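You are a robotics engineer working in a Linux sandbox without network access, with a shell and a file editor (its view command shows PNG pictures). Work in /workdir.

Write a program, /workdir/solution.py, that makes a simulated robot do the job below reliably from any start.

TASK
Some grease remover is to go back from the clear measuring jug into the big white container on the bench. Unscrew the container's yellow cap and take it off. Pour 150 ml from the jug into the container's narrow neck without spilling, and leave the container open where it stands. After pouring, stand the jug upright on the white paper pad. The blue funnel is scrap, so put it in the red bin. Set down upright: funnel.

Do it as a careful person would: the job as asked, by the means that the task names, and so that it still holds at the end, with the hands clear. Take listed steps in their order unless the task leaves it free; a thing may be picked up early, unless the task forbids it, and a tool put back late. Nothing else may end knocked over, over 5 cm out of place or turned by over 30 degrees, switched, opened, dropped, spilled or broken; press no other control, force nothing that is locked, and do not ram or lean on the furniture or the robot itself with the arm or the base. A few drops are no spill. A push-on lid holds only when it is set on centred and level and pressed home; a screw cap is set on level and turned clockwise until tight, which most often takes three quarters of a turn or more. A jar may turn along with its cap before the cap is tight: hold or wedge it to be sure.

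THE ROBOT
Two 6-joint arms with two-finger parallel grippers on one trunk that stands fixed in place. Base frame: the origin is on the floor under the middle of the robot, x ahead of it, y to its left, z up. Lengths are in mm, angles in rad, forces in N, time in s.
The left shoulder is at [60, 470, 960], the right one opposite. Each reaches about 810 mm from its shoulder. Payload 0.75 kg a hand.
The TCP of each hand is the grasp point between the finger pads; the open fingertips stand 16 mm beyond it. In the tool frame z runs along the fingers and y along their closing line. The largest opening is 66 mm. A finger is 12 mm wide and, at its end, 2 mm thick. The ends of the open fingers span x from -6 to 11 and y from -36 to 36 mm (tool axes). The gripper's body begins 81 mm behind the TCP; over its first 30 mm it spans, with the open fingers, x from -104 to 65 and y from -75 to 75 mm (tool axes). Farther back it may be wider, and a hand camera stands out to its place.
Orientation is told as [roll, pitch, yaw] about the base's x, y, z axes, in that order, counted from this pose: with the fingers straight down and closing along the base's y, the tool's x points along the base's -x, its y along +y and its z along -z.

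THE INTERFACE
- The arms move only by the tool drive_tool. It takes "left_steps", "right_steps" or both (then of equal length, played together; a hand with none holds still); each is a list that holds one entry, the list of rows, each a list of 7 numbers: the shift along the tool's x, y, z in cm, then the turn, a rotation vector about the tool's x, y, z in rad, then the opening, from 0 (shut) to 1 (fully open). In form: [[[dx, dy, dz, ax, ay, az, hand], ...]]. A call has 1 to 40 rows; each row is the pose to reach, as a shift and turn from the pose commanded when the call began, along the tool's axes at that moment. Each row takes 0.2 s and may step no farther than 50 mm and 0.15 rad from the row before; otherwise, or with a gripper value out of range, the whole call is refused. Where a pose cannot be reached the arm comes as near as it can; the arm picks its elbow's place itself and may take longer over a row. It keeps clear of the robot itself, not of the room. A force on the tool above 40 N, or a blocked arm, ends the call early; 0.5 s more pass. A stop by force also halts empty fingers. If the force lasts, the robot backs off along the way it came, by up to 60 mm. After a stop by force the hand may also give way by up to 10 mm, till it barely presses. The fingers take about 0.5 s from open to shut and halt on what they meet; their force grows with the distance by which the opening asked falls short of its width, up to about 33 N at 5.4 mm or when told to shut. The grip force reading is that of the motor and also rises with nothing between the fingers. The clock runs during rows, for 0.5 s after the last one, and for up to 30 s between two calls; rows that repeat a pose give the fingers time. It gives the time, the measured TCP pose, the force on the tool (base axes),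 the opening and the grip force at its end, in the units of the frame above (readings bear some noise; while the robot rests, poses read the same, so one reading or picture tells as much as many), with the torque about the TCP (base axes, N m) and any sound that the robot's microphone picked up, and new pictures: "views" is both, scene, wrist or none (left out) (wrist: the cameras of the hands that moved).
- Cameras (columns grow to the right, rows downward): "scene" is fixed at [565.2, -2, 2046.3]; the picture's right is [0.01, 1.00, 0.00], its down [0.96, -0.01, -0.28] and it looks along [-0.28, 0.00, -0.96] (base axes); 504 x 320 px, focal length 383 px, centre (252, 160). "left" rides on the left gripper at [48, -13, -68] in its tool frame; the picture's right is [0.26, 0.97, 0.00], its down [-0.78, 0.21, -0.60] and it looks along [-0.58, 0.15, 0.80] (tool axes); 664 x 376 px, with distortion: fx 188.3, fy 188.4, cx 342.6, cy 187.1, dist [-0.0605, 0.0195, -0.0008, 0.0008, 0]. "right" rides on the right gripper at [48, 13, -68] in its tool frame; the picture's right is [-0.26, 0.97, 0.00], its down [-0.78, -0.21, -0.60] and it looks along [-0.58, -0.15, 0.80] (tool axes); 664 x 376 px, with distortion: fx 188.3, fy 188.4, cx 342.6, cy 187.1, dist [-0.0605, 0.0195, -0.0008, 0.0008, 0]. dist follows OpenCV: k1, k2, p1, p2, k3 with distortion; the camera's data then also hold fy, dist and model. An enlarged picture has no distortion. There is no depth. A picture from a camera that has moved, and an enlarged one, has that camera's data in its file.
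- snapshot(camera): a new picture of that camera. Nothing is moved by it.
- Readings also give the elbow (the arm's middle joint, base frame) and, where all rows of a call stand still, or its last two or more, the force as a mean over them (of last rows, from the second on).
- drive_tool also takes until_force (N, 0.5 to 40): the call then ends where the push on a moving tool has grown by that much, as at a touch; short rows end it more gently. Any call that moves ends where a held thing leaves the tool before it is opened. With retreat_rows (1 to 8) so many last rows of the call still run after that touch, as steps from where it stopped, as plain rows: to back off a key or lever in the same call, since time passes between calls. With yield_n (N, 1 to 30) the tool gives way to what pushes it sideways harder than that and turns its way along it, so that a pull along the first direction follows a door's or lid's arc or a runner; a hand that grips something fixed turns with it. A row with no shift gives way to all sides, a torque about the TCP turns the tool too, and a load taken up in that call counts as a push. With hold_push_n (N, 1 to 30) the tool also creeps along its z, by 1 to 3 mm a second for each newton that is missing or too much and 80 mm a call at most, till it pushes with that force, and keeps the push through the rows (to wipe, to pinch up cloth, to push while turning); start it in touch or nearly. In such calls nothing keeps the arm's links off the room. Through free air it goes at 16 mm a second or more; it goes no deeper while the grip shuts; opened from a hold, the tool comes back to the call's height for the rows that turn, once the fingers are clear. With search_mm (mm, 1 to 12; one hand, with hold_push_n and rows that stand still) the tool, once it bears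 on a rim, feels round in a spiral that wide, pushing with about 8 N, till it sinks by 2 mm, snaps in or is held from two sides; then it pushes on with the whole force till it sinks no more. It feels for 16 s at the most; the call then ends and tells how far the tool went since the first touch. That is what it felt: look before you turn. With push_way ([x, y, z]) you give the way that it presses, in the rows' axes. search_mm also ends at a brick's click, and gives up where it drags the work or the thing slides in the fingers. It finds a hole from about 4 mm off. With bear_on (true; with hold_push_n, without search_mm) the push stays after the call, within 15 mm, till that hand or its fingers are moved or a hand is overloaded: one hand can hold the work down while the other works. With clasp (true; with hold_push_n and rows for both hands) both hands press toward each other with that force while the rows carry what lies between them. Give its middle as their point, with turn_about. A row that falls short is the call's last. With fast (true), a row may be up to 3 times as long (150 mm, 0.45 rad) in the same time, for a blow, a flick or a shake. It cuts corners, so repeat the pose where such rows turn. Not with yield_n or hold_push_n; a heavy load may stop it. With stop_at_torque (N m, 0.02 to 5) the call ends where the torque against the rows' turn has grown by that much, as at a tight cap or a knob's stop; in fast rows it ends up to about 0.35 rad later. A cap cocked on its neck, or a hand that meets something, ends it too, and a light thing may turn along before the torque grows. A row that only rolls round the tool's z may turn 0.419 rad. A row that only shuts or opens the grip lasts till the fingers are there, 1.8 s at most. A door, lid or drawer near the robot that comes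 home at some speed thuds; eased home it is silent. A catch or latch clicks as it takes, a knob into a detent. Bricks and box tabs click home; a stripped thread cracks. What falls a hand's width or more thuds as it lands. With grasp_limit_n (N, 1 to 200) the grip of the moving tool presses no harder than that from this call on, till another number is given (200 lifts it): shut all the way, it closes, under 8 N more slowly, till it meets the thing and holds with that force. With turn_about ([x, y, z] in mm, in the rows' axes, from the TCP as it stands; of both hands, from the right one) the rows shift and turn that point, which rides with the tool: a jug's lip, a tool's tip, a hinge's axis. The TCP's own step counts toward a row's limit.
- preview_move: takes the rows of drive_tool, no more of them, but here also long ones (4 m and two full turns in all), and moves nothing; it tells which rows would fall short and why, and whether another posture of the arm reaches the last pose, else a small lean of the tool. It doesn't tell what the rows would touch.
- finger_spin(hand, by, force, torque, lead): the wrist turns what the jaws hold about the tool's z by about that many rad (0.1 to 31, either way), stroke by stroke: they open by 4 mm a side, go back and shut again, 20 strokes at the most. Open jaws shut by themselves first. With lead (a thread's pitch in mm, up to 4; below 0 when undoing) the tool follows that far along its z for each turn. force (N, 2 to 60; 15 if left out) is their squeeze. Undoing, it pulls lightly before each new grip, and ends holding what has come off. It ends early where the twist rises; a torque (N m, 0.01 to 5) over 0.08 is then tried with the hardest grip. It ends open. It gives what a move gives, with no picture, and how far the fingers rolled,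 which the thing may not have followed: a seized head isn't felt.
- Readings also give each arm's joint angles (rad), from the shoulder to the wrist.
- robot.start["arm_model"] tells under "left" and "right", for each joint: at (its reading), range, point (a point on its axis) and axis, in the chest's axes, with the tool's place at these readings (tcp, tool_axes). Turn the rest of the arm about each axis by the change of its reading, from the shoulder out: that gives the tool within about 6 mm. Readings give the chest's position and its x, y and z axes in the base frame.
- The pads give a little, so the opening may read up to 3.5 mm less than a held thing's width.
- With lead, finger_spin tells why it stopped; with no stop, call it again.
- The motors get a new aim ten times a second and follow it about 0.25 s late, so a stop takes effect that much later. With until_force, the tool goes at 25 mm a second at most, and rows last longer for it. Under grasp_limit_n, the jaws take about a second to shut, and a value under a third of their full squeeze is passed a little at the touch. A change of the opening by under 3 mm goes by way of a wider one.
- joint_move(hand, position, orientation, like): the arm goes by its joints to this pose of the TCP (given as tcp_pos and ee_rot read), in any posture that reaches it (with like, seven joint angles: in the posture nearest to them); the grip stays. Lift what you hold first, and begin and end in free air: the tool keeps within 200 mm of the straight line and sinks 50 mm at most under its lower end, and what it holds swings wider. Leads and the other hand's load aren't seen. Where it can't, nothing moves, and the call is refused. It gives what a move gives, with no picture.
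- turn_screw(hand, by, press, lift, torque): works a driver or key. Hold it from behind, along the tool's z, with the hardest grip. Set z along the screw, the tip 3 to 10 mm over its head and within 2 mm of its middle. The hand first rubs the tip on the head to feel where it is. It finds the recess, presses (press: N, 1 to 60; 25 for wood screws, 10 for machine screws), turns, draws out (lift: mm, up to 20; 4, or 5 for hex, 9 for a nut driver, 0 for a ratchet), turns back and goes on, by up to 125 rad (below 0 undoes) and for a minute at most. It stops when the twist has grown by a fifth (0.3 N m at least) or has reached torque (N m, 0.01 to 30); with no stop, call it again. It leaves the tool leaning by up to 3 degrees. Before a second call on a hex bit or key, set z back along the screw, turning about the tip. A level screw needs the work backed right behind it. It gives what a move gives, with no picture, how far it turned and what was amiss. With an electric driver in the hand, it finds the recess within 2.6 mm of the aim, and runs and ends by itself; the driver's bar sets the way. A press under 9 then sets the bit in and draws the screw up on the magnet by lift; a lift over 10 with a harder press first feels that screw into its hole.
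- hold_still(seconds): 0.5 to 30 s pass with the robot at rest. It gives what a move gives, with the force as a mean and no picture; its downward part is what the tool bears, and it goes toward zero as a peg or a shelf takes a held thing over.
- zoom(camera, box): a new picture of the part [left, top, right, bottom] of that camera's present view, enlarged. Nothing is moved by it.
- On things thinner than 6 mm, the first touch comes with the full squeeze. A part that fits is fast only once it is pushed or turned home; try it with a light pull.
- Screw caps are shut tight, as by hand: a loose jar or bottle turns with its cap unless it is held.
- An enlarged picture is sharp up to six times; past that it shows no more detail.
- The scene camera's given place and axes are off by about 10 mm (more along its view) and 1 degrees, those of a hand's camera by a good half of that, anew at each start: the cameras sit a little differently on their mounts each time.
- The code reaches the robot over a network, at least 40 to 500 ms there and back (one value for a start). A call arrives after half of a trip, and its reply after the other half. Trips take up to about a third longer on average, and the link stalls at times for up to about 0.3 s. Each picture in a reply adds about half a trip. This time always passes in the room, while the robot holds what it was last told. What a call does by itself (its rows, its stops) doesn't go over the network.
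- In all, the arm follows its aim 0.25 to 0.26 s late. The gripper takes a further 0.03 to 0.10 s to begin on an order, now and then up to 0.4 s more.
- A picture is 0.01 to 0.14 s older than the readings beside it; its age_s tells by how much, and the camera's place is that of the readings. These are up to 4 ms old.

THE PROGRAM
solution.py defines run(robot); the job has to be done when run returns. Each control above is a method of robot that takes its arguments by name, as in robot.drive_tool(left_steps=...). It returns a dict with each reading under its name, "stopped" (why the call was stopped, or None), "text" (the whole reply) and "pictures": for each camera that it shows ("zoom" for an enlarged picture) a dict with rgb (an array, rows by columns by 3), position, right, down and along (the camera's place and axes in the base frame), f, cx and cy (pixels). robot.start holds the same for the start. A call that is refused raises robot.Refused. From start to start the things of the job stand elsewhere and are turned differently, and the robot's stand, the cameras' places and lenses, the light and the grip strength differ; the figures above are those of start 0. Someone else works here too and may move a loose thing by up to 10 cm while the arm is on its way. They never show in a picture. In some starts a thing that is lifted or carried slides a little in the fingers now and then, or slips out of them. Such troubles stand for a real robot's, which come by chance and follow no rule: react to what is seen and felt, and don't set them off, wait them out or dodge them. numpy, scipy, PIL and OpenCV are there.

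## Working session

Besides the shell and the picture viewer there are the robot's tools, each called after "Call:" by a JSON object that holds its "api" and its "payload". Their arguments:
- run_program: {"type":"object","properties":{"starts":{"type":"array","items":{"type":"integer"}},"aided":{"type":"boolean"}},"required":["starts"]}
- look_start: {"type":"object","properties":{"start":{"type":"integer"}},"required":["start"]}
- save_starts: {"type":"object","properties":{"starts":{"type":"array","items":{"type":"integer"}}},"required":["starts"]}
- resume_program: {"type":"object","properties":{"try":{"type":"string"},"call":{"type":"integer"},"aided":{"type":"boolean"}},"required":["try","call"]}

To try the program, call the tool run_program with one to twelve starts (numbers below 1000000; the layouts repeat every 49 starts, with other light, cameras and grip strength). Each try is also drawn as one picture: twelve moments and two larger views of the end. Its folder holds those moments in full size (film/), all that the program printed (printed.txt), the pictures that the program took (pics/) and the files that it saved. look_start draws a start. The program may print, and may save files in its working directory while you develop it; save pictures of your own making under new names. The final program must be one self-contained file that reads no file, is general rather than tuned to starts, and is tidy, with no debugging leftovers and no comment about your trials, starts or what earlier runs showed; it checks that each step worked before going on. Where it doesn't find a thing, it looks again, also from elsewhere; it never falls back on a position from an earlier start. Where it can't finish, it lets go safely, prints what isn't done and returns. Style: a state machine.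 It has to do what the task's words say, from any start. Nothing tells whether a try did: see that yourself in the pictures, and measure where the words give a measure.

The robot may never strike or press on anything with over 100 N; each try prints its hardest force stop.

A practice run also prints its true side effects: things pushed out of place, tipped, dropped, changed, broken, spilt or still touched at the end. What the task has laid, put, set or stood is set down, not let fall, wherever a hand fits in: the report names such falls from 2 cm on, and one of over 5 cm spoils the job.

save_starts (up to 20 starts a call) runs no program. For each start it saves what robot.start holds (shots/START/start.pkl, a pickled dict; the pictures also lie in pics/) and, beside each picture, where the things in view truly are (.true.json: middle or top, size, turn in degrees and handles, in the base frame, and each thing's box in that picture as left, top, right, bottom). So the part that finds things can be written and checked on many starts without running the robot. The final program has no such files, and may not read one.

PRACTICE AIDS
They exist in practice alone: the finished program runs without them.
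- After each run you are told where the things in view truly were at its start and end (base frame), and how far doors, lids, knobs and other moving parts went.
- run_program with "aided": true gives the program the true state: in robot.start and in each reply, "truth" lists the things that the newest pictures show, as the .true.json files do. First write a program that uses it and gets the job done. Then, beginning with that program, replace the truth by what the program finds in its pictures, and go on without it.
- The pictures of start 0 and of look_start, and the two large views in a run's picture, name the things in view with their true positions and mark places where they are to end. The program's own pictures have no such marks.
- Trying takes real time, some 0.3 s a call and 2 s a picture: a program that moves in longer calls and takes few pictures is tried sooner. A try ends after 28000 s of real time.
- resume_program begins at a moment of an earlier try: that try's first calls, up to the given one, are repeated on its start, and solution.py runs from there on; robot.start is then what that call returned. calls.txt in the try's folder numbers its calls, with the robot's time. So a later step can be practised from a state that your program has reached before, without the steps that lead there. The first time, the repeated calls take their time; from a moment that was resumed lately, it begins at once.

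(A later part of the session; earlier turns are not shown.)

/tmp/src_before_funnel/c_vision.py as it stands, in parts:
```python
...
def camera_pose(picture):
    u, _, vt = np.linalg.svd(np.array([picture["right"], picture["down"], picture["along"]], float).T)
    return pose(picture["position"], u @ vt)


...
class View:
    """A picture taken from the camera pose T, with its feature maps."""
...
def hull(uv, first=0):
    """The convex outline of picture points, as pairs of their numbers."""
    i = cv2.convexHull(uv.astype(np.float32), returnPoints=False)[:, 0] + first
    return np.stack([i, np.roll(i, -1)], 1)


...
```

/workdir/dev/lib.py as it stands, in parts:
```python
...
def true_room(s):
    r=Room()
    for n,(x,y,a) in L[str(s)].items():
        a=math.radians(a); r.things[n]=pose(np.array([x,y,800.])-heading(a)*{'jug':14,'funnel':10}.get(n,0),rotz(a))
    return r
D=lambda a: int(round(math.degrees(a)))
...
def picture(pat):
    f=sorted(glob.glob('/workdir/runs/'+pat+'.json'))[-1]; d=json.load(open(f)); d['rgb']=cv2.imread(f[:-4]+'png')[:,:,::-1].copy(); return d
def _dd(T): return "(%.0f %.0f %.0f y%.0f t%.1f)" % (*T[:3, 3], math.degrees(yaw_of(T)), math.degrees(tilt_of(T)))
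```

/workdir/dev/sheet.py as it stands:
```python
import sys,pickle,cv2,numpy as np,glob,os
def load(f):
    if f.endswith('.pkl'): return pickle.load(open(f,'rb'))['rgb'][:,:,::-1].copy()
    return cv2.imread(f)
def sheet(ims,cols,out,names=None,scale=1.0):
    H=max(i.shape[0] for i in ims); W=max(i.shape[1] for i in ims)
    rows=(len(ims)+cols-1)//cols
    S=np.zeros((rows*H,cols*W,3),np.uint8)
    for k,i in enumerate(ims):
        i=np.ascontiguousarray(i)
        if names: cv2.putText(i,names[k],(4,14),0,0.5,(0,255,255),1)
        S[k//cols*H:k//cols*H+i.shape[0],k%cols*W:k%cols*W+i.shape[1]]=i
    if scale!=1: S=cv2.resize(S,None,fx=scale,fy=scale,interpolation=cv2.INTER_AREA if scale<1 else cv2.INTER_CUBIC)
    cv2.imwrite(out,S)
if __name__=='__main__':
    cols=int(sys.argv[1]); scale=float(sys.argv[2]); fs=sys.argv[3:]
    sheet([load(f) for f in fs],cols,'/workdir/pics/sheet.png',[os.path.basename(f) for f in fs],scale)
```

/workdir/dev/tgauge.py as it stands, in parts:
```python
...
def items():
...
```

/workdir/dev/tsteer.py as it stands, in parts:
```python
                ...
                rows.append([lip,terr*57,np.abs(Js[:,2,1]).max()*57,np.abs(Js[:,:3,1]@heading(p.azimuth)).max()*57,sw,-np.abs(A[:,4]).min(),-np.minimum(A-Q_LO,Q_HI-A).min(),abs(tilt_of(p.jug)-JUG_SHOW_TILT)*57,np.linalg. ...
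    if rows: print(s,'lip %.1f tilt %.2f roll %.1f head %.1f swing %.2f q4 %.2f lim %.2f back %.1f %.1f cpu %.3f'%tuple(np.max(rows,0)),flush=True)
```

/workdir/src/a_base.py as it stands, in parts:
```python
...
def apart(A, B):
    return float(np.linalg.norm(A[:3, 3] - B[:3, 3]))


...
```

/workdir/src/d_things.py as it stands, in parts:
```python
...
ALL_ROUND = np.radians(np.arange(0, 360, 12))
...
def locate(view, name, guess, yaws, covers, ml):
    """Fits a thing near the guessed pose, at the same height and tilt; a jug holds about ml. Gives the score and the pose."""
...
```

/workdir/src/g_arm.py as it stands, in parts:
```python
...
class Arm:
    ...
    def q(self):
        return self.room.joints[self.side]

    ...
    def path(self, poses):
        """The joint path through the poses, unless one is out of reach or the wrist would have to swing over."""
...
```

```bash
cd /workdir; cat > dev/t117.py <<'E'
exec(open('/workdir/dev/lib.py').read())
def V(n):
    d=picture('048_start117/pics/%s_zoom'%n); return View(d,camera_pose(d),np.ones(3,np.float32))
s,g=locate(V(244),'pad',true_room(19).things['pad'],ALL_ROUND[:15],[],160); print(s,_dd(g))
hand={239:[[0,50],[150,50],[185,80],[245,255],[40,300],[0,280]],250:[[0,120],[170,100],[285,265],[140,320],[0,320]],263:[[0,80],[160,75],[260,260],[70,320],[0,320]],275:[[0,130],[175,130],[300,270],[170,320],[0,320]],286:[[0,130],[175,130],[300,270],[170,320],[0,320]]}
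for n,h in hand.items():
    uv=np.array(h,float); c=[uv[hull(uv)[:,0]]]
    for cov in (c,[]):
        s,T=locate(V(n),'pad',g,(0,),cov,160); print(n,'%.2f %.1f'%(s,apart(T,g)),end='   ')
    print()
E
python3 dev/t117.py
```

```text
0.9999999999999999 (539 -158 800 y-168 t0.0)
239 0.98 0.4   239 0.89 0.2   
250 0.95 0.1   250 0.68 0.2   
263 0.97 0.2   263 0.84 0.3   
275 0.92 0.2   275 0.68 0.2   
286 0.95 0.2   286 0.71 0.2   
```

```bash
cd /workdir; python3 - <<'E'
s=open('dev/tsteer.py').read()
s=s.replace("    if rows: print(","""                if len(sys.argv)>2 and (rows[-1][3]>14 or rows[-1][6]>-.1):
                    print(s,'dip',dip,'psi',D(p.azimuth),'cost %.1f'%plan.cost,np.round(rows[-1],2)); print('plan',plan.path[[0,2,4,6,8],3:].round(2).tolist()); print('real',np.array([q[-1,3:] for q in p.arm.log])[[2,4,6,7,12,17,22,24,25]].round(2).tolist())
    if rows: print(""")
open('dev/tsteer.py','w').write(s)
E
python3 dev/tsteer.py "[30,26,34,35,38,33,41,3,5,0,11]" v | grep -v " lip "
```

```text
30 dip 10 psi 140 cost 5.7 [ 5.13  0.12  2.67 16.45  0.17 -0.02 -0.07  0.05  2.01  0.01]
plan [[-1.61, -0.25, 1.3], [-1.38, -0.19, 0.97], [-1.39, -0.06, 0.78], [-1.57, 0.09, 0.75], [-1.39, 0.19, 0.35]]
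real [[-1.97, -0.1, 1.73], [-2.48, -0.04, 1.99], [-2.97, -0.03, 2.21], [-2.93, -0.02, 2.18], [-2.97, -0.03, 2.13], [-2.97, -0.05, 2.05], [-2.97, -0.04, 1.98], [-2.97, -0.05, 2.03], [-2.82, -0.12, 2.58]]
30 dip 18 psi 120 cost 7.6 [ 1.31  0.01  4.66 14.09  0.38 -0.36 -1.02  0.08  0.79  0.  ]
plan [[-1.11, 0.39, 0.9], [-1.28, 0.45, 0.98], [-1.32, 0.63, 0.81], [-1.38, 0.8, 0.64], [-1.42, 0.91, 0.41]]
real [[-0.81, 0.37, 0.61], [-1.03, 0.6, 0.57], [-1.18, 0.83, 0.44], [-1.18, 0.83, 0.44], [-1.21, 0.76, 0.4], [-1.27, 0.67, 0.37], [-1.31, 0.62, 0.31], [-1.23, 1.05, 0.29], [-0.81, 0.41, 0.62]]
26 dip 18 psi 140 cost 19.9 [ 4.74  0.01  3.52 14.64  0.51 -0.25 -0.69  0.06  1.47  0.  ]
plan [[0.46, 0.42, -0.76], [0.36, 0.33, -0.77], [-0.1, 0.29, -0.52], [-0.61, 0.31, -0.22], [-0.86, 0.38, -0.2]]
real [[0.15, 0.51, -0.44], [-0.25, 0.49, -0.31], [-0.69, 0.52, -0.14], [-0.68, 0.51, -0.15], [-0.63, 0.45, -0.25], [-0.51, 0.35, -0.44], [-0.38, 0.27, -0.64], [-0.78, 0.5, -0.23], [0.17, 0.45, -0.46]]
33 dip 18 psi 150 cost 2.3 [ 1.54  0.14  5.83 11.34  0.83 -0.01 -0.08  0.01  3.11  0.01]
plan [[0.78, 0.32, -1.1], [0.73, 0.23, -1.15], [-0.06, 0.16, -0.56], [-0.94, 0.22, 0.12], [-1.18, 0.33, 0.15]]
real [[1.08, 0.18, -1.42], [0.7, 0.08, -1.28], [0.06, 0.05, -0.92], [0.04, 0.05, -0.9], [-0.21, 0.09, -0.71], [0.61, 0.07, -1.6], [1.68, -0.27, -2.75], [1.73, -0.32, -2.76], [2.65, -0.06, -2.97]]
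0 dip 10 psi 130 cost 6.4 [ 6.51  0.19  4.69 23.48  0.34 -0.   -0.08  0.21  1.53  0.  ]
plan [[-1.83, 0.07, 1.57], [-1.96, 0.15, 1.61], [-1.61, 0.27, 1.05], [-1.53, 0.42, 0.75], [-1.46, 0.51, 0.44]]
real [[-2.55, -0.14, 2.28], [-2.97, -0.22, 2.44], [-2.97, -0.27, 2.17], [-2.91, -0.27, 2.1], [-2.77, -0.24, 1.91], [-2.97, -0.26, 2.03], [-2.63, -0.23, 1.63], [-2.97, -0.28, 2.02], [-2.93, -0.12, 2.69]]
```

```bash
cd /workdir; ls; ls src dev; wc -l src/*; cat dev/build.sh
```

```text
dev
pics
runs
shots
solution.py
src
start0
dev:
S.json
X.pkl
X3.pkl
an.py
base.py
base_old.py
build.sh
cand.py
colors.py
e1.py
e10.py
e11.py
e12.py
e13.py
e14.py
e15.py
e2.py
e3.py
e4.py
e5.py
e6.py
e7.py
e8.py
e9.py
ed.py
ends.py
final_v1.py
final_v2.py
fr.py
fr2.py
funstat.py
gripstat.py
harness.py
jc3.py
jug.py
jugcal.py
jugcal2.py
jugshape.py
lay.py
layouts.json
lg.sh
lib.py
mk.sh
moved.py
off.py
pourlib.py
pourstat.py
sh.sh
sheet.py
t1.py
t117.py
t41.py
tc.py
tcal.py
tcon.py
tf.py
tf2.py
tf3.py
tfun.py
tg.py
tg2.py
tgauge.py
things.py
tj.py
tjug.py
tloc.py
tn.py
tp.py
tpad.py
tplan.py
track.py
tref.py
tref1.py
truecam.pkl
tstand.py
tstand2.py
tstand3.py
tsteer.py
ttop.py
tv.py
tv2.py
tvant.py
vis0.py
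vision.py
xlib.py
xv.py

src:
a_base.py
b_jug.py
c_vision.py
d_things.py
e_room.py
f_plan.py
g_arm.py
h_eyes.py
i_pour.py
j_job.py
  230 src/a_base.py
   67 src/b_jug.py
  173 src/c_vision.py
  219 src/d_things.py
  180 src/e_room.py
  241 src/f_plan.py
  171 src/g_arm.py
  113 src/h_eyes.py
  162 src/i_pour.py
  398 src/j_job.py
 1954 total
#!/bin/bash
# build.sh final | build.sh dev [stop states] [max setbacks]
cd /workdir; cat src/*.py > solution.py
if [ "$1" != final ]; then cat dev/harness.py >> solution.py; echo "STOP_AT = '$2'.split(); MAX_SETBACKS = ${3:-99}; SKIP = '$4'.split()" >> solution.py; fi
python3 -m py_compile solution.py && wc -l solution.py; rm -rf __pycache__
```

```bash
cd /workdir; grep -n "def \|^class " src/*pour* ; cat dev/tsteer.py
```

```text
12:class Pour:
15:    def __init__(self, eyes, arm, looker, azimuth, ml):
29:    def jug(self):
33:    def clock(self):
36:    def see_container(self):
48:    def see_neck(self, reach=3.0, sway=0.0):
57:    def see_jug(self, *searches):
69:    def aim(self, tilt):
72:    def miss(self):
76:    def steer(self, q, tilt, whole=True):
85:        def errors(free):
93:    def tilt_to(self, tilt):
100:    def nod_to(self, tilt):
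108:    def measure(self):
121:    def approach(self):
135:    def run_down_to(self, wanted):
154:    def dispense(self, wanted):
exec(open('/workdir/dev/lib.py').read())
import types
class FA:
    def __init__(s,q): s.q=q; s.log=[]
    @property
    def pose(s): return fk('right',s.q)
    def follow(s,path,pace):
        Q=resampled('right',np.vstack([s.q,path]),*pace); s.log.append(Q); s.q=Q[-1]+RANDOM.normal(0,.002,6)
for s in eval(sys.argv[1]):
    r=true_room(s); J=r.things.pop('jug'); rows=[]
    for dip in (10,18):
        grip=sagged(tool([98,6,92],math.pi/2,math.radians(dip)))
        g=ranked(handle_grasps(r.supposing(jug=pose(J[:3,3],rotz(-.6)))))
        if not g: continue
        for plan in ranked(pours(r,Load('jug',grip),g[0].path[-1]))[:2]:
            for k in range(2):
                p=Pour.__new__(Pour); p.arm=FA(plan.path[0]); p.azimuth=plan.extra[0]; p.ml=307
                p.mouth=carry(r.things['container'],UP*MOUTH_HEIGHT)+RANDOM.normal(0,12,3); p.onset=pour_tilts(307)[0]
                p.grip=moved(grip,np.r_[RANDOM.normal(0,8,3),RANDOM.normal(0,.05,3)],np.zeros(3))
                t0=time.process_time()
                for _ in range(3): p.tilt_to(JUG_SHOW_TILT)
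                ready=brim_tilt(352)
                for t in np.linspace(JUG_SHOW_TILT,ready,5)[1:]: p.tilt_to(t)
                p.nod_to(ready); n=len(p.arm.log); terr=0
                for t in list(np.linspace(ready,math.radians(69.5),16))+[math.radians(65.5)]:
                    p.grip=moved(p.grip,np.r_[RANDOM.normal(0,.7,3),RANDOM.normal(0,.003,3)],np.zeros(3)); p.nod_to(t)
                    terr=max(terr,abs(tilt_of(fk('right',p.arm.log[-1][-1])@inverse(p.grip))-t))
                Q=np.vstack(p.arm.log[n:]); Js=chain('right',Q)[2]@inverse(p.grip); ends=np.array([q[-1] for q in p.arm.log[n:]])
                lip=max(np.linalg.norm((carry(K,JUG_LIP)-p.mouth-rotz(p.azimuth)@LIP_PLACE)[:2]) for K in chain('right',p.arm.log[-1])[2]@inverse(p.grip))
                sw=max(np.abs(q[-1]-q[0]).max() for q in p.arm.log[n:]); p.tilt_to(JUG_SHOW_TILT); A=np.vstack(p.arm.log)
                rows.append([lip,terr*57,np.abs(Js[:,2,1]).max()*57,np.abs(Js[:,:3,1]@heading(p.azimuth)).max()*57,sw,-np.abs(A[:,4]).min(),-np.minimum(A-Q_LO,Q_HI-A).min(),abs(tilt_of(p.jug)-JUG_SHOW_TILT)*57,np.linalg.norm(p.miss()),(time.process_time()-t0)/30])
                if len(sys.argv)>2 and (rows[-1][3]>14 or rows[-1][6]>-.1):
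                    print(s,'dip',dip,'psi',D(p.azimuth),'cost %.1f'%plan.cost,np.round(rows[-1],2)); print('plan',plan.path[[0,2,4,6,8],3:].round(2).tolist()); print('real',np.array([q[-1,3:] for q in p.arm.log])[[2,4,6,7,12,17,22,24,25]].round(2).tolist())
    if rows: print(s,'lip %.1f tilt %.2f roll %.1f head %.1f swing %.2f q4 %.2f lim %.2f back %.1f %.1f cpu %.3f'%tuple(np.max(rows,0)),flush=True)
```

```bash
cd /workdir; cat src/i_pour.py; cat src/f_plan.py
```

```text
# ---------------------------------------------------------------- pouring

HEADS, FLOWS = (54, 70), (3.0, 7.0)  # ml above the lip and ml a second, at the end of the pour and before
# Searches for the jug: how far off it may be, how many fits are tried and how many pixels each of their steps spans.
CLOSE = 4.0, 7, (6, 4, 3, 2)
NEARBY = 6.0, 6, (24, 16, 10, 10, 6, 6, 4, 3, 2)
WIDE = 20.0, 66, (40, *NEARBY[2])


class Pour:
    """A pour that the left camera steers. Poses are given in the frame in which the neck stands upright at mouth."""

    def __init__(self, eyes, arm, looker, azimuth, ml):
        self.eyes, self.arm, self.looker, self.azimuth, self.ml = eyes, arm, looker, azimuth, ml
        self.mouth = carry(eyes.room.things["container"], UP * MOUTH_HEIGHT)
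        self.onset = pour_tilts(ml)[0]
        self.grip = arm.load.grip
        self.frame = self.see_container()
        eye = carry(looker.pose, LENS["left"])
        askew = np.cross(unit(self.mouth + UP * 12 - eye), unit(carry(self.frame, self.mouth) - eye))
        if np.linalg.norm(askew) > 0.045:
            looker.move(swung(looker.pose, eye, askew))
            self.frame = self.see_container()
        self.see_neck(7.0, 0.025)

    @property
    def jug(self):
        return self.arm.pose @ inverse(self.grip)

    @property
    def clock(self):
        return self.eyes.link.readings["clock"]

    def see_container(self):
        """A first frame, from the container's top. Most of the error is a turn at the wrist, so the fit turns about it."""
        C = self.eyes.room.things["container"]
        view = self.eyes.zoom("left", self.mouth, 110)
        pivot = carry(inverse(C), backed(self.looker.pose, HAND)[:3, 3])
        score, x = best_fit(view, shape_model("container's top", C, pivot), np.zeros(7), [13, 13, 7, 0.05, 0.05, 0.045, 0], 300,
                            (16, 10, 6, 3, 2), self.eyes.covers("left", view, "container"))
        if score < 0.3:
            raise Setback("the container is not where it was")
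        seen = moved(C, x, pivot)
        return pose(carry(seen, UP * MOUTH_HEIGHT), turn(np.cross(UP, seen[:3, 2]))) @ pose(-self.mouth)

    def see_neck(self, reach=3.0, sway=0.0):
        """Sets the frame right by the neck, whose rim also shows what is upright."""
        N = self.frame @ pose(self.mouth)
        view = self.eyes.zoom("left", N[:3, 3], 45)
        score, x = best_fit(view, neck_model(N), np.zeros(6), [reach] * 3 + [sway, sway, 0], round(3 * reach), (16, 10, 6, 4, 3, 2))
        self.frame = moved(N, x, np.zeros(3)) @ pose(-self.mouth)
        if score < 0.6 or tilt_of(self.frame) > 0.16:
            raise Setback("the neck is not where it was")

    def see_jug(self, *searches):
        """Measures how the jug lies in the hand, by the first search that finds it; gives what it holds."""
        guess = self.frame @ self.jug
        for reach, tries, reaches in searches:
            view = self.eyes.zoom("left", carry(guess, [-25, 0, 65]), 70 + 1.5 * reach)
            score, x = best_fit(view, jug_model(guess, view.p, self.frame[:3, 2]), [0] * 6 + [self.ml],
                                [reach] * 3 + [reach / 180] * 3 + [30], tries, reaches, self.eyes.covers("left", view, "jug"))
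            if score > 0.5:
                self.grip = inverse(inverse(self.frame) @ moved(guess, x, JUG_MIDDLE)) @ self.arm.pose
                return x[6]
        raise Setback("the jug does not show in the hand")

    def aim(self, tilt):
        return pour_step(self.mouth, self.azimuth, tilt, self.onset)

    def miss(self):
        """From the lip to where it should be at this tilt."""
        return carry(self.aim(tilt_of(self.jug)), JUG_LIP) - carry(self.jug, JUG_LIP)

    def steer(self, q, tilt, whole=True):
        """Joint angles near q for that tilt, reached with the whole arm or the wrist alone; and the jug's pose there.

        The jug's roll and heading give a little where a wrist that is almost straight would have to swing round.
        """
        kept, weights = (0, [500, 150, 80]) if whole else (3, [500, 0, 0])
        lip, held = carry(self.aim(tilt), JUG_LIP), inverse(self.grip)
        low, high = np.maximum(Q_LO + 0.08, [-9, -9, CRANK + 0.3, -9, -9, -9])[kept:], Q_HI[kept:] - 0.08

        def errors(free):
            J = fk("right", np.append(q[:kept], free)) @ held
            askew = [tilt_of(J) - tilt, J[2, 1], J[:3, 1] @ heading(self.azimuth)]
            return np.concatenate([carry(J, JUG_LIP) - lip, np.multiply(askew, weights), 10 * (free - q[kept:])])

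        found = np.append(q[:kept], least_squares(errors, np.clip(q[kept:], low + 1e-3, high - 1e-3), bounds=(low, high), ftol=1e-4).x)
        return found, fk("right", found) @ held

    def tilt_to(self, tilt):
        """Tilts with the whole arm."""
        now, path = tilt_of(self.jug), [self.arm.q]
        for step in np.linspace(now, tilt, int(abs(tilt - now) / 0.12) + 2)[1:]:
            path.append(self.steer(path[-1], step)[0])
        self.arm.follow(path[1:], GENTLE)

    def nod_to(self, tilt):
        """Tilts about the lip with the wrist alone, which moves finely; with the whole arm if that won't do."""
        q, J = self.steer(self.arm.q, tilt, whole=False)
        if np.linalg.norm(carry(J, JUG_LIP) - carry(self.aim(tilt), JUG_LIP)) > 4 or abs(J[2, 1]) > 0.08:
            self.tilt_to(tilt)
        else:
            self.arm.follow([q], GENTLE)

    def measure(self):
        """What the jug holds, seen at a slight tilt where the reading is steady."""
        readings = []
        for _ in range(7):
            self.tilt_to(JUG_SHOW_TILT)
            readings.append(self.see_jug(NEARBY, WIDE))
            if len(readings) >= 3 and np.ptp(readings[-3:]) < 8:
                break
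        expected, self.ml = self.ml, float(np.median(readings[-3:]))
        if abs(self.ml - expected) > 45:
            self.ml = (self.ml + expected) / 2
            raise Setback("the level is not what it should be")

    def approach(self):
        """Brings the lip over the neck, at a tilt just short of the flow."""
        ready = brim_tilt(self.ml + 45)
        for tilt in np.linspace(JUG_SHOW_TILT, ready, 5)[1:]:
            self.tilt_to(tilt)
            self.see_jug(NEARBY, WIDE)
        self.see_neck()
        for k in range(8):
            self.see_jug(CLOSE, NEARBY, WIDE)
            if np.linalg.norm(self.miss() * [1, 1, 0.6]) < 3.5 + 0.5 * k:
                return
            self.nod_to(ready)
        raise Setback("the lip does not come to rest over the neck")

    def run_down_to(self, wanted):
        """Keeps a thin stream going till the jug holds what is wanted. The head is what lies above the lip."""
        boost, history = 0.0, [(self.clock, self.ml)]
        for _ in range(150):
            tilt = tilt_of(self.jug)
            head, pace = (np.interp(self.ml - wanted, [8, 45], ends) for ends in (HEADS, FLOWS))
            astray = np.linalg.norm(self.miss()[:2]) > 8
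            self.nod_to(tilt - 0.04 if astray else np.clip(brim_tilt(self.ml - head - boost), tilt - 0.03, tilt + 0.02))
            seen = self.see_jug(CLOSE, NEARBY)
            fastest = np.interp(self.ml - brim_volume(tilt_of(self.jug)), [0, 40, 60, 80], [0.5, 3, 10, 20])
            self.ml = float(np.clip(seen, self.ml - fastest * (self.clock - history[-1][0]), self.ml + 4))
            history.append((self.clock, self.ml))
            flow = -np.polyfit(*np.array(history[-4:]).T, 1)[0]
            if self.ml - 0.8 * max(flow, 0) <= wanted:
                return
            if len(history) > 6 and not astray:
                boost = np.clip(boost + np.clip(pace + 1 - flow, -3, 0.8 * max(0, pace - flow)), -25, 30)
        raise Setback("the liquid does not run as it should")

    def dispense(self, wanted):
        """Pours; then, whatever happens, stops the stream, lets the last drop fall and takes the jug back from the neck."""
        try:
            self.approach()
            self.run_down_to(wanted)
        finally:
            self.nod_to(tilt_of(self.jug) - 0.07)
            self.arm.grip(0.0)
            self.tilt_to(JUG_SHOW_TILT)


# ---------------------------------------------------------------- choosing grasps and places

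BAR = np.array([77.0, 0.0, 192.0])
CAP_GRIP = 16.0
BAR_OPENING, HANDLE_OPENING, BOW_OPENING, SPOUT_OPENING = 0.8, 0.5, 0.8, 0.6
JUG_SAG = math.radians(9)
JUG_CARRY_TILT = math.radians(33)
JUG_SHOW_TILT = math.radians(24)
JUG_FAR_LOOK, JUG_NEAR_LOOK = tool([78, -126, 222], math.pi / 2, 0.92), tool([92, -100, 135], math.pi / 2, 0.58)
LIP_PLACE = np.array([-3.0, 0.0, 31.0])


class Plan(NamedTuple):
    """A grasp or a place: the tool's pose in the thing's frame and the joint path that leads to it."""
    cost: float
    side: str
    grip: np.ndarray
    path: np.ndarray
    extra: object = None


def ranked(plans):
    return sorted((plan for plan in plans if plan.cost < math.inf), key=lambda plan: plan.cost)


def best(plans, what):
    plans = ranked(plans)
    if not plans:
        raise Setback(f"no way to {what}")
    return plans[0]


def bearing(side, p):
    return math.atan2(p[1] - SHOULDER[side][1], p[0] - SHOULDER[side][0])


def holds(room, side):
    """Grasps on the container's handle."""
    C = room.things["container"]
    for aside, dip in itertools.product(np.radians(np.arange(-84, 85, 12)), np.radians([20, 30, 42])):
        grip = tool(BAR, math.pi + aside, dip)
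        for Q in traces(side, line(backed(C @ grip, 90), C @ grip)):
            yield Plan(room.cost(side, Q, BAR_OPENING, skip=("bar",)) + 0.5 * aside ** 2 + 2 * dip ** 2, side, grip, Q)


def stroke_poses(T, axis, stroke):
    return [swung(T, axis, UP * a) for a in np.linspace(0, stroke, math.ceil(abs(stroke) / 0.15) + 1)]


def hovering(T):
    return shifted(backed(T, 40), UP * 10)


def cap_path(T, axis, stroke):
    """A stroke in the air and back, one with the cap, and the lift."""
    air, arc = stroke_poses(hovering(T), axis, stroke), stroke_poses(T, axis, stroke)
    return (line(backed(T, 80), air[0])[:-1] + air + air[-2:0:-1] + line(air[0], T)[:-1] + arc[:-1]
            + line(arc[-1], shifted(backed(arc[-1], 15), UP * 35)))


def strokes(room, side):
    """Grasps on the cap, each with the angle by which the hand can take it round."""
    C = room.things["container"]
    cap = carry(C, UP * (CAP_SEAT + CAP_GRIP))
    for stroke, aside, dip in itertools.product((1.3, 0.95, 0.7), np.radians([-40, -20, 0, 20, 40]), np.radians([27, 33, 39, 45])):
        T = tool(cap, bearing(side, cap) + aside - stroke / 2, dip)
        for Q in traces(side, cap_path(T, cap, stroke)):
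            cost = room.cost(side, Q, skip=("neck",), precise=False) + 2.5 / stroke + 6 * (0.8 - dip) ** 2
            yield Plan(cost, side, inverse(C) @ T, Q, stroke)


def plan_opening(room):
    """Which hand holds the container and how, and how the other one turns the cap."""
    pairs = []
    for holder, turner in OTHER.items():
        turns = ranked(strokes(room.supposing(holder, PARK), turner))[:16]
        for hold in ranked(holds(room.supposing(turner, PARK), holder))[:5]:
            held = room.supposing(holder, hold.path[-1])
            pairs += [hold._replace(extra=plan, cost=hold.cost + plan.cost + held.cost(turner, plan.path, skip=("neck",), precise=False))
                      for plan in turns]
    return best(pairs, "hold the container and turn its cap")


def cap_places(room, side, bare):
    """Places for the cap in the hand, on bare bench among the other things; bare(points) tells where that is."""
    load = room.loads[side]
    xy = np.array([T[:2, 3] for T in room.things.values()])
    spots = box(np.arange(xy[:, 0].min() + 15, min(xy[:, 0].max(), 540), 25), np.arange(-400, 420, 25), (BENCH,))
    free = room.distances(spots + UP * 2, ("bench",)).min(1)
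    good = (free > 42) & bare(spots) & (np.abs(spots[:, 1] - SHOULDER[side][1]) < 420)
    dip = max(-math.asin(load.grip[2, 2]), math.radians(47))
    for p, gap in sorted(zip(spots[good], free[good]), key=lambda a: -a[1])[:80]:
        for aside in (-1.2, -0.6, 0, 0.6, 1.2):
            T = tool(p, bearing(side, p) + aside, dip)
            low = (carry(T @ inverse(load.grip), LOAD_BALLS["cap"][:, :3])[:, 2] - 11).min()
            T = shifted(T, UP * (BENCH - low))
            Q = trace(side, line(shifted(T, UP * 70), T), room.joints[side])
            cost = room.cost(side, Q, load=load, skip=("bench",), load_skip=("bench",)) + short_of(gap, 100, 30) + abs(p[1]) / 400
            yield Plan(cost, side, inverse(pose(p)) @ T, Q, p)


def waiting_places(room, side):
    """Poses in which a hand holds its load level, off to its own side, where it hides nothing from above."""
    load = room.loads[side]
    for x, yaw in itertools.product((320, 400, 480), np.radians(np.arange(0, 360, 20))):
        for Q in traces(side, [pose([x, 1.2 * SHOULDER[side][1], 1120], rotz(yaw) @ load.grip[:3, :3])]):
            yield Plan(room.cost(side, Q, 0.5, load, precise=False) + np.abs(Q[0] - room.joints[side]).max(), side, load.grip, Q)


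def sagged(grip):
    """The grip on the jug once its weight has bent the fingers."""
    return swung(grip, grip[:3, 3], grip[:3, 2] * JUG_SAG)


def pour_step(mouth, azimuth, tilt, onset):
    """The jug's pose on its way to the neck: the lip comes in and down as the tilt nears the onset of the flow."""
    early = max(0.0, onset - math.radians(3) - tilt)
    return pour_pose(mouth + rotz(azimuth) @ (LIP_PLACE + early * np.array([-95, 0, 60])), azimuth, tilt)


def pour_tilts(ml):
    """The tilts at which the flow sets in and at which the wanted amount has left."""
    return brim_tilt(ml - 30), brim_tilt(ml - AMOUNT - 55)


def lookouts(room, mouth, azimuth):
    """Poses in which the left camera sees the neck and the tilted jug from the side."""
    for oblique, distance, aside in itertools.product(np.radians([0, 12, 24]), (290, 250), (0, 0.25)):
        eye = mouth + distance * heading(azimuth - math.pi / 2 + oblique) + UP * 50
        T = gaze("left", eye, mouth - 55 * heading(azimuth) + UP * 35, aside)
        for Q in traces("left", [T]):
            cost = room.cost("left", Q, precise=False) + (oblique / 0.3) ** 2 + (290 - distance) / 60 + 3 * aside
            yield Plan(cost, "left", T, Q)


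def pours(room, load, near):
    """Directions in which to pour, each with its lookout."""
    mouth = carry(room.things["container"], UP * MOUTH_HEIGHT)
    onset, last = pour_tilts(room.ml)
    for azimuth in np.radians(np.arange(110, 211, 10)):
        poses = [pour_step(mouth, azimuth, tilt, onset) @ load.grip for tilt in np.linspace(JUG_SHOW_TILT, last, 8)]
        Q = trace("right", [shifted(poses[0], UP * 20)] + poses, near)
        cost = room.supposing("left", PARK).cost("right", Q, HANDLE_OPENING, load, load_skip=("neck",))
        if cost < math.inf:
            for lookout in ranked(lookouts(room.supposing("right", Q[0]), mouth, azimuth))[:1]:
                cost += lookout.cost + short_of(-np.abs(Q[0] - near).max(), -1.8, 0.3)
                yield Plan(cost, "right", load.grip, Q, (azimuth, lookout.path[0]))


def jug_places(room, load, near):
    """Ways to stand the jug in the hand on the pad and to draw the hand away."""
    centre = carry(room.things["pad"], UP * PAD_TOP)
    for yaw in np.radians(np.arange(-170, 61, 10)):
        J = pose(centre, rotz(yaw))
        T = J @ load.grip
        Q = trace("right", line(shifted(T, UP * 70), T), near)
        cost = room.cost("right", Q, 0.15, load, load_skip=("bench", "pad", "equipment"))
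        if cost < math.inf:
            away = trace("right", line(T, backed(T, 70)), Q[-1])
            cost += room.cost("right", away, HANDLE_OPENING) + short_of(-np.abs(Q[0] - near).max(), -1.5, 0.3)
            yield Plan(cost, "right", load.grip, Q, J)


def handle_grasps(room):
    """Grasps on the jug's handle from the side on which the scale is."""
    J = room.things["jug"]
    for dip in np.radians([10, 18, 26]):
        grip = tool([98, 6, 92], math.pi / 2, dip)
        for Q in traces("right", line(J @ JUG_FAR_LOOK, J @ JUG_NEAR_LOOK, backed(J @ grip, 45), J @ grip)):
            lift = trace("right", line(J @ grip, shifted(J @ sagged(grip), UP * 60)), Q[-1])
            cost = room.cost("right", Q, HANDLE_OPENING, skip=("handle",), precise=False) + short_of(abs(Q[-1, 4]), 0.4, 0.2)
            cost += room.supposing(jug=None).cost("right", lift, 0.15, Load("jug", grip), load_skip=("bench", "pad", "stand"))
            yield Plan(cost, "right", grip, Q)


def jug_jobs(room):
    """Grasps on the jug, judged with the pour and the place on the pad that follow."""
    empty = room.supposing(jug=None)
    for grasp in ranked(handle_grasps(room)):
        load = Load("jug", sagged(grasp.grip))
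        for pour in ranked(pours(empty, load, grasp.path[-1]))[:1]:
            for place in ranked(jug_places(empty, load, pour.path[0]))[:1]:
                yield grasp._replace(cost=grasp.cost + pour.cost + place.cost, extra=pour)


def overlooking(grip, distance):
    """The hand, turned as for that grip, with its camera so far from the jug and aimed at it."""
    R = grip[:3, :3]
    return pose([40, 0, 100] - R @ (LENS["right"] + distance * unit([-0.25, -0.1, 1])), R)


def jug_turns(room):
    """Ways to swivel the standing jug by the top of its handle, to where the handle is easy to take."""
    J = room.things["jug"]
    empty = room.supposing(jug=None)
    for yaw in np.radians(np.arange(-110, 1, 22)):
        after = min((plan.cost for plan in handle_grasps(room.supposing(jug=pose(J[:3, 3], rotz(yaw))))), default=math.inf)
        by = (yaw - yaw_of(J)) % (2 * math.pi)
        for angle, lean, roll in itertools.product((by, by - 2 * math.pi), np.radians([-25, 0, 25]), (0, math.pi)):
            if after < math.inf and 0.3 < abs(angle) < 4.2:
                grip = pose([90, 0, 131], roty(lean) @ R_DOWN @ rotz(roll))
                arc = stroke_poses(J @ grip, J[:3, 3], angle)
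                way_in = line(J @ overlooking(grip, 230), J @ overlooking(grip, 175), backed(arc[0], 45), arc[0])
                for Q in traces("right", way_in[:-1] + arc[:-1] + line(arc[-1], backed(arc[-1], 60))):
                    cost = empty.cost("right", Q, BOW_OPENING) + 2 * after + 0.5 * abs(angle) + 3 * lean ** 2
                    yield Plan(cost, "right", grip, Q, angle)


def funnel_places(room, load, near=None):
    """Ways to lower the funnel in the hand into the bin. It may lean on the way in, which eases the reach."""
    B = room.things["bin"]
    for y, yaw, lean in itertools.product((0, 20, 36), np.radians(np.arange(-100, -19, 10)), (0.1, 0.35)):
        F = pose(carry(B, [0, y, BIN_FLOOR]), rotz(yaw - math.atan2(load.grip[1, 2], load.grip[0, 2])))
        T = F @ load.grip
        poses = [shifted(swung(F, F[:3, 3], -np.cross(UP, heading(yaw)) * lean * t), UP * (150 + 60 * lean) * t)
                 for t in np.linspace(1, 0, 7)]
        for Q in traces("left", [P @ load.grip for P in poses]):
            cost = room.cost("left", Q, 0.3, load, load_skip=("bench",), precise=False) + lean + y / 100
            if cost < math.inf:
                away = trace("left", line(T, shifted(backed(T, 30), UP * 20)), Q[-1])
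                cost += room.cost("left", away, 0.4, precise=False) + (0 if near is None else 0.3 * np.abs(Q[0] - near).max())
                yield Plan(cost, "left", load.grip, Q, poses)


def funnel_jobs(room):
    """Grasps on the funnel's spout, judged with the place in the bin. The tab has to end along the bin."""
    F = room.things["funnel"]
    empty = room.supposing(funnel=None)
    for (dip, roll), height in itertools.product(np.radians([(62, 0), (52, 0), (50, 180), (42, 180), (35, 180)]), (108, 117)):
        grasps = []
        for aside in np.radians(np.arange(0, 360, 15)):
            grip = tool([0, 0, height], aside, dip) @ pose([0, 0, 0], rotz(roll))
            for Q in traces("left", line(backed(F @ grip, 80), F @ grip)):
                cost = room.cost("left", Q, SPOUT_OPENING, skip=("spout",)) + (height - 108) / 4
                grasps.append(Plan(cost, "left", grip, Q, aside))
        for low, high in ((-0.1, 0.4), (0.4, 0.9), (-0.6, -0.1)):
            for grasp in ranked(plan for plan in grasps if low <= wrap(2 * plan.extra) / 2 < high)[:1]:
                for place in ranked(funnel_places(empty, Load("funnel", grasp.grip), grasp.path[-1]))[:1]:
                    yield grasp._replace(cost=grasp.cost + place.cost, extra=place)
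```

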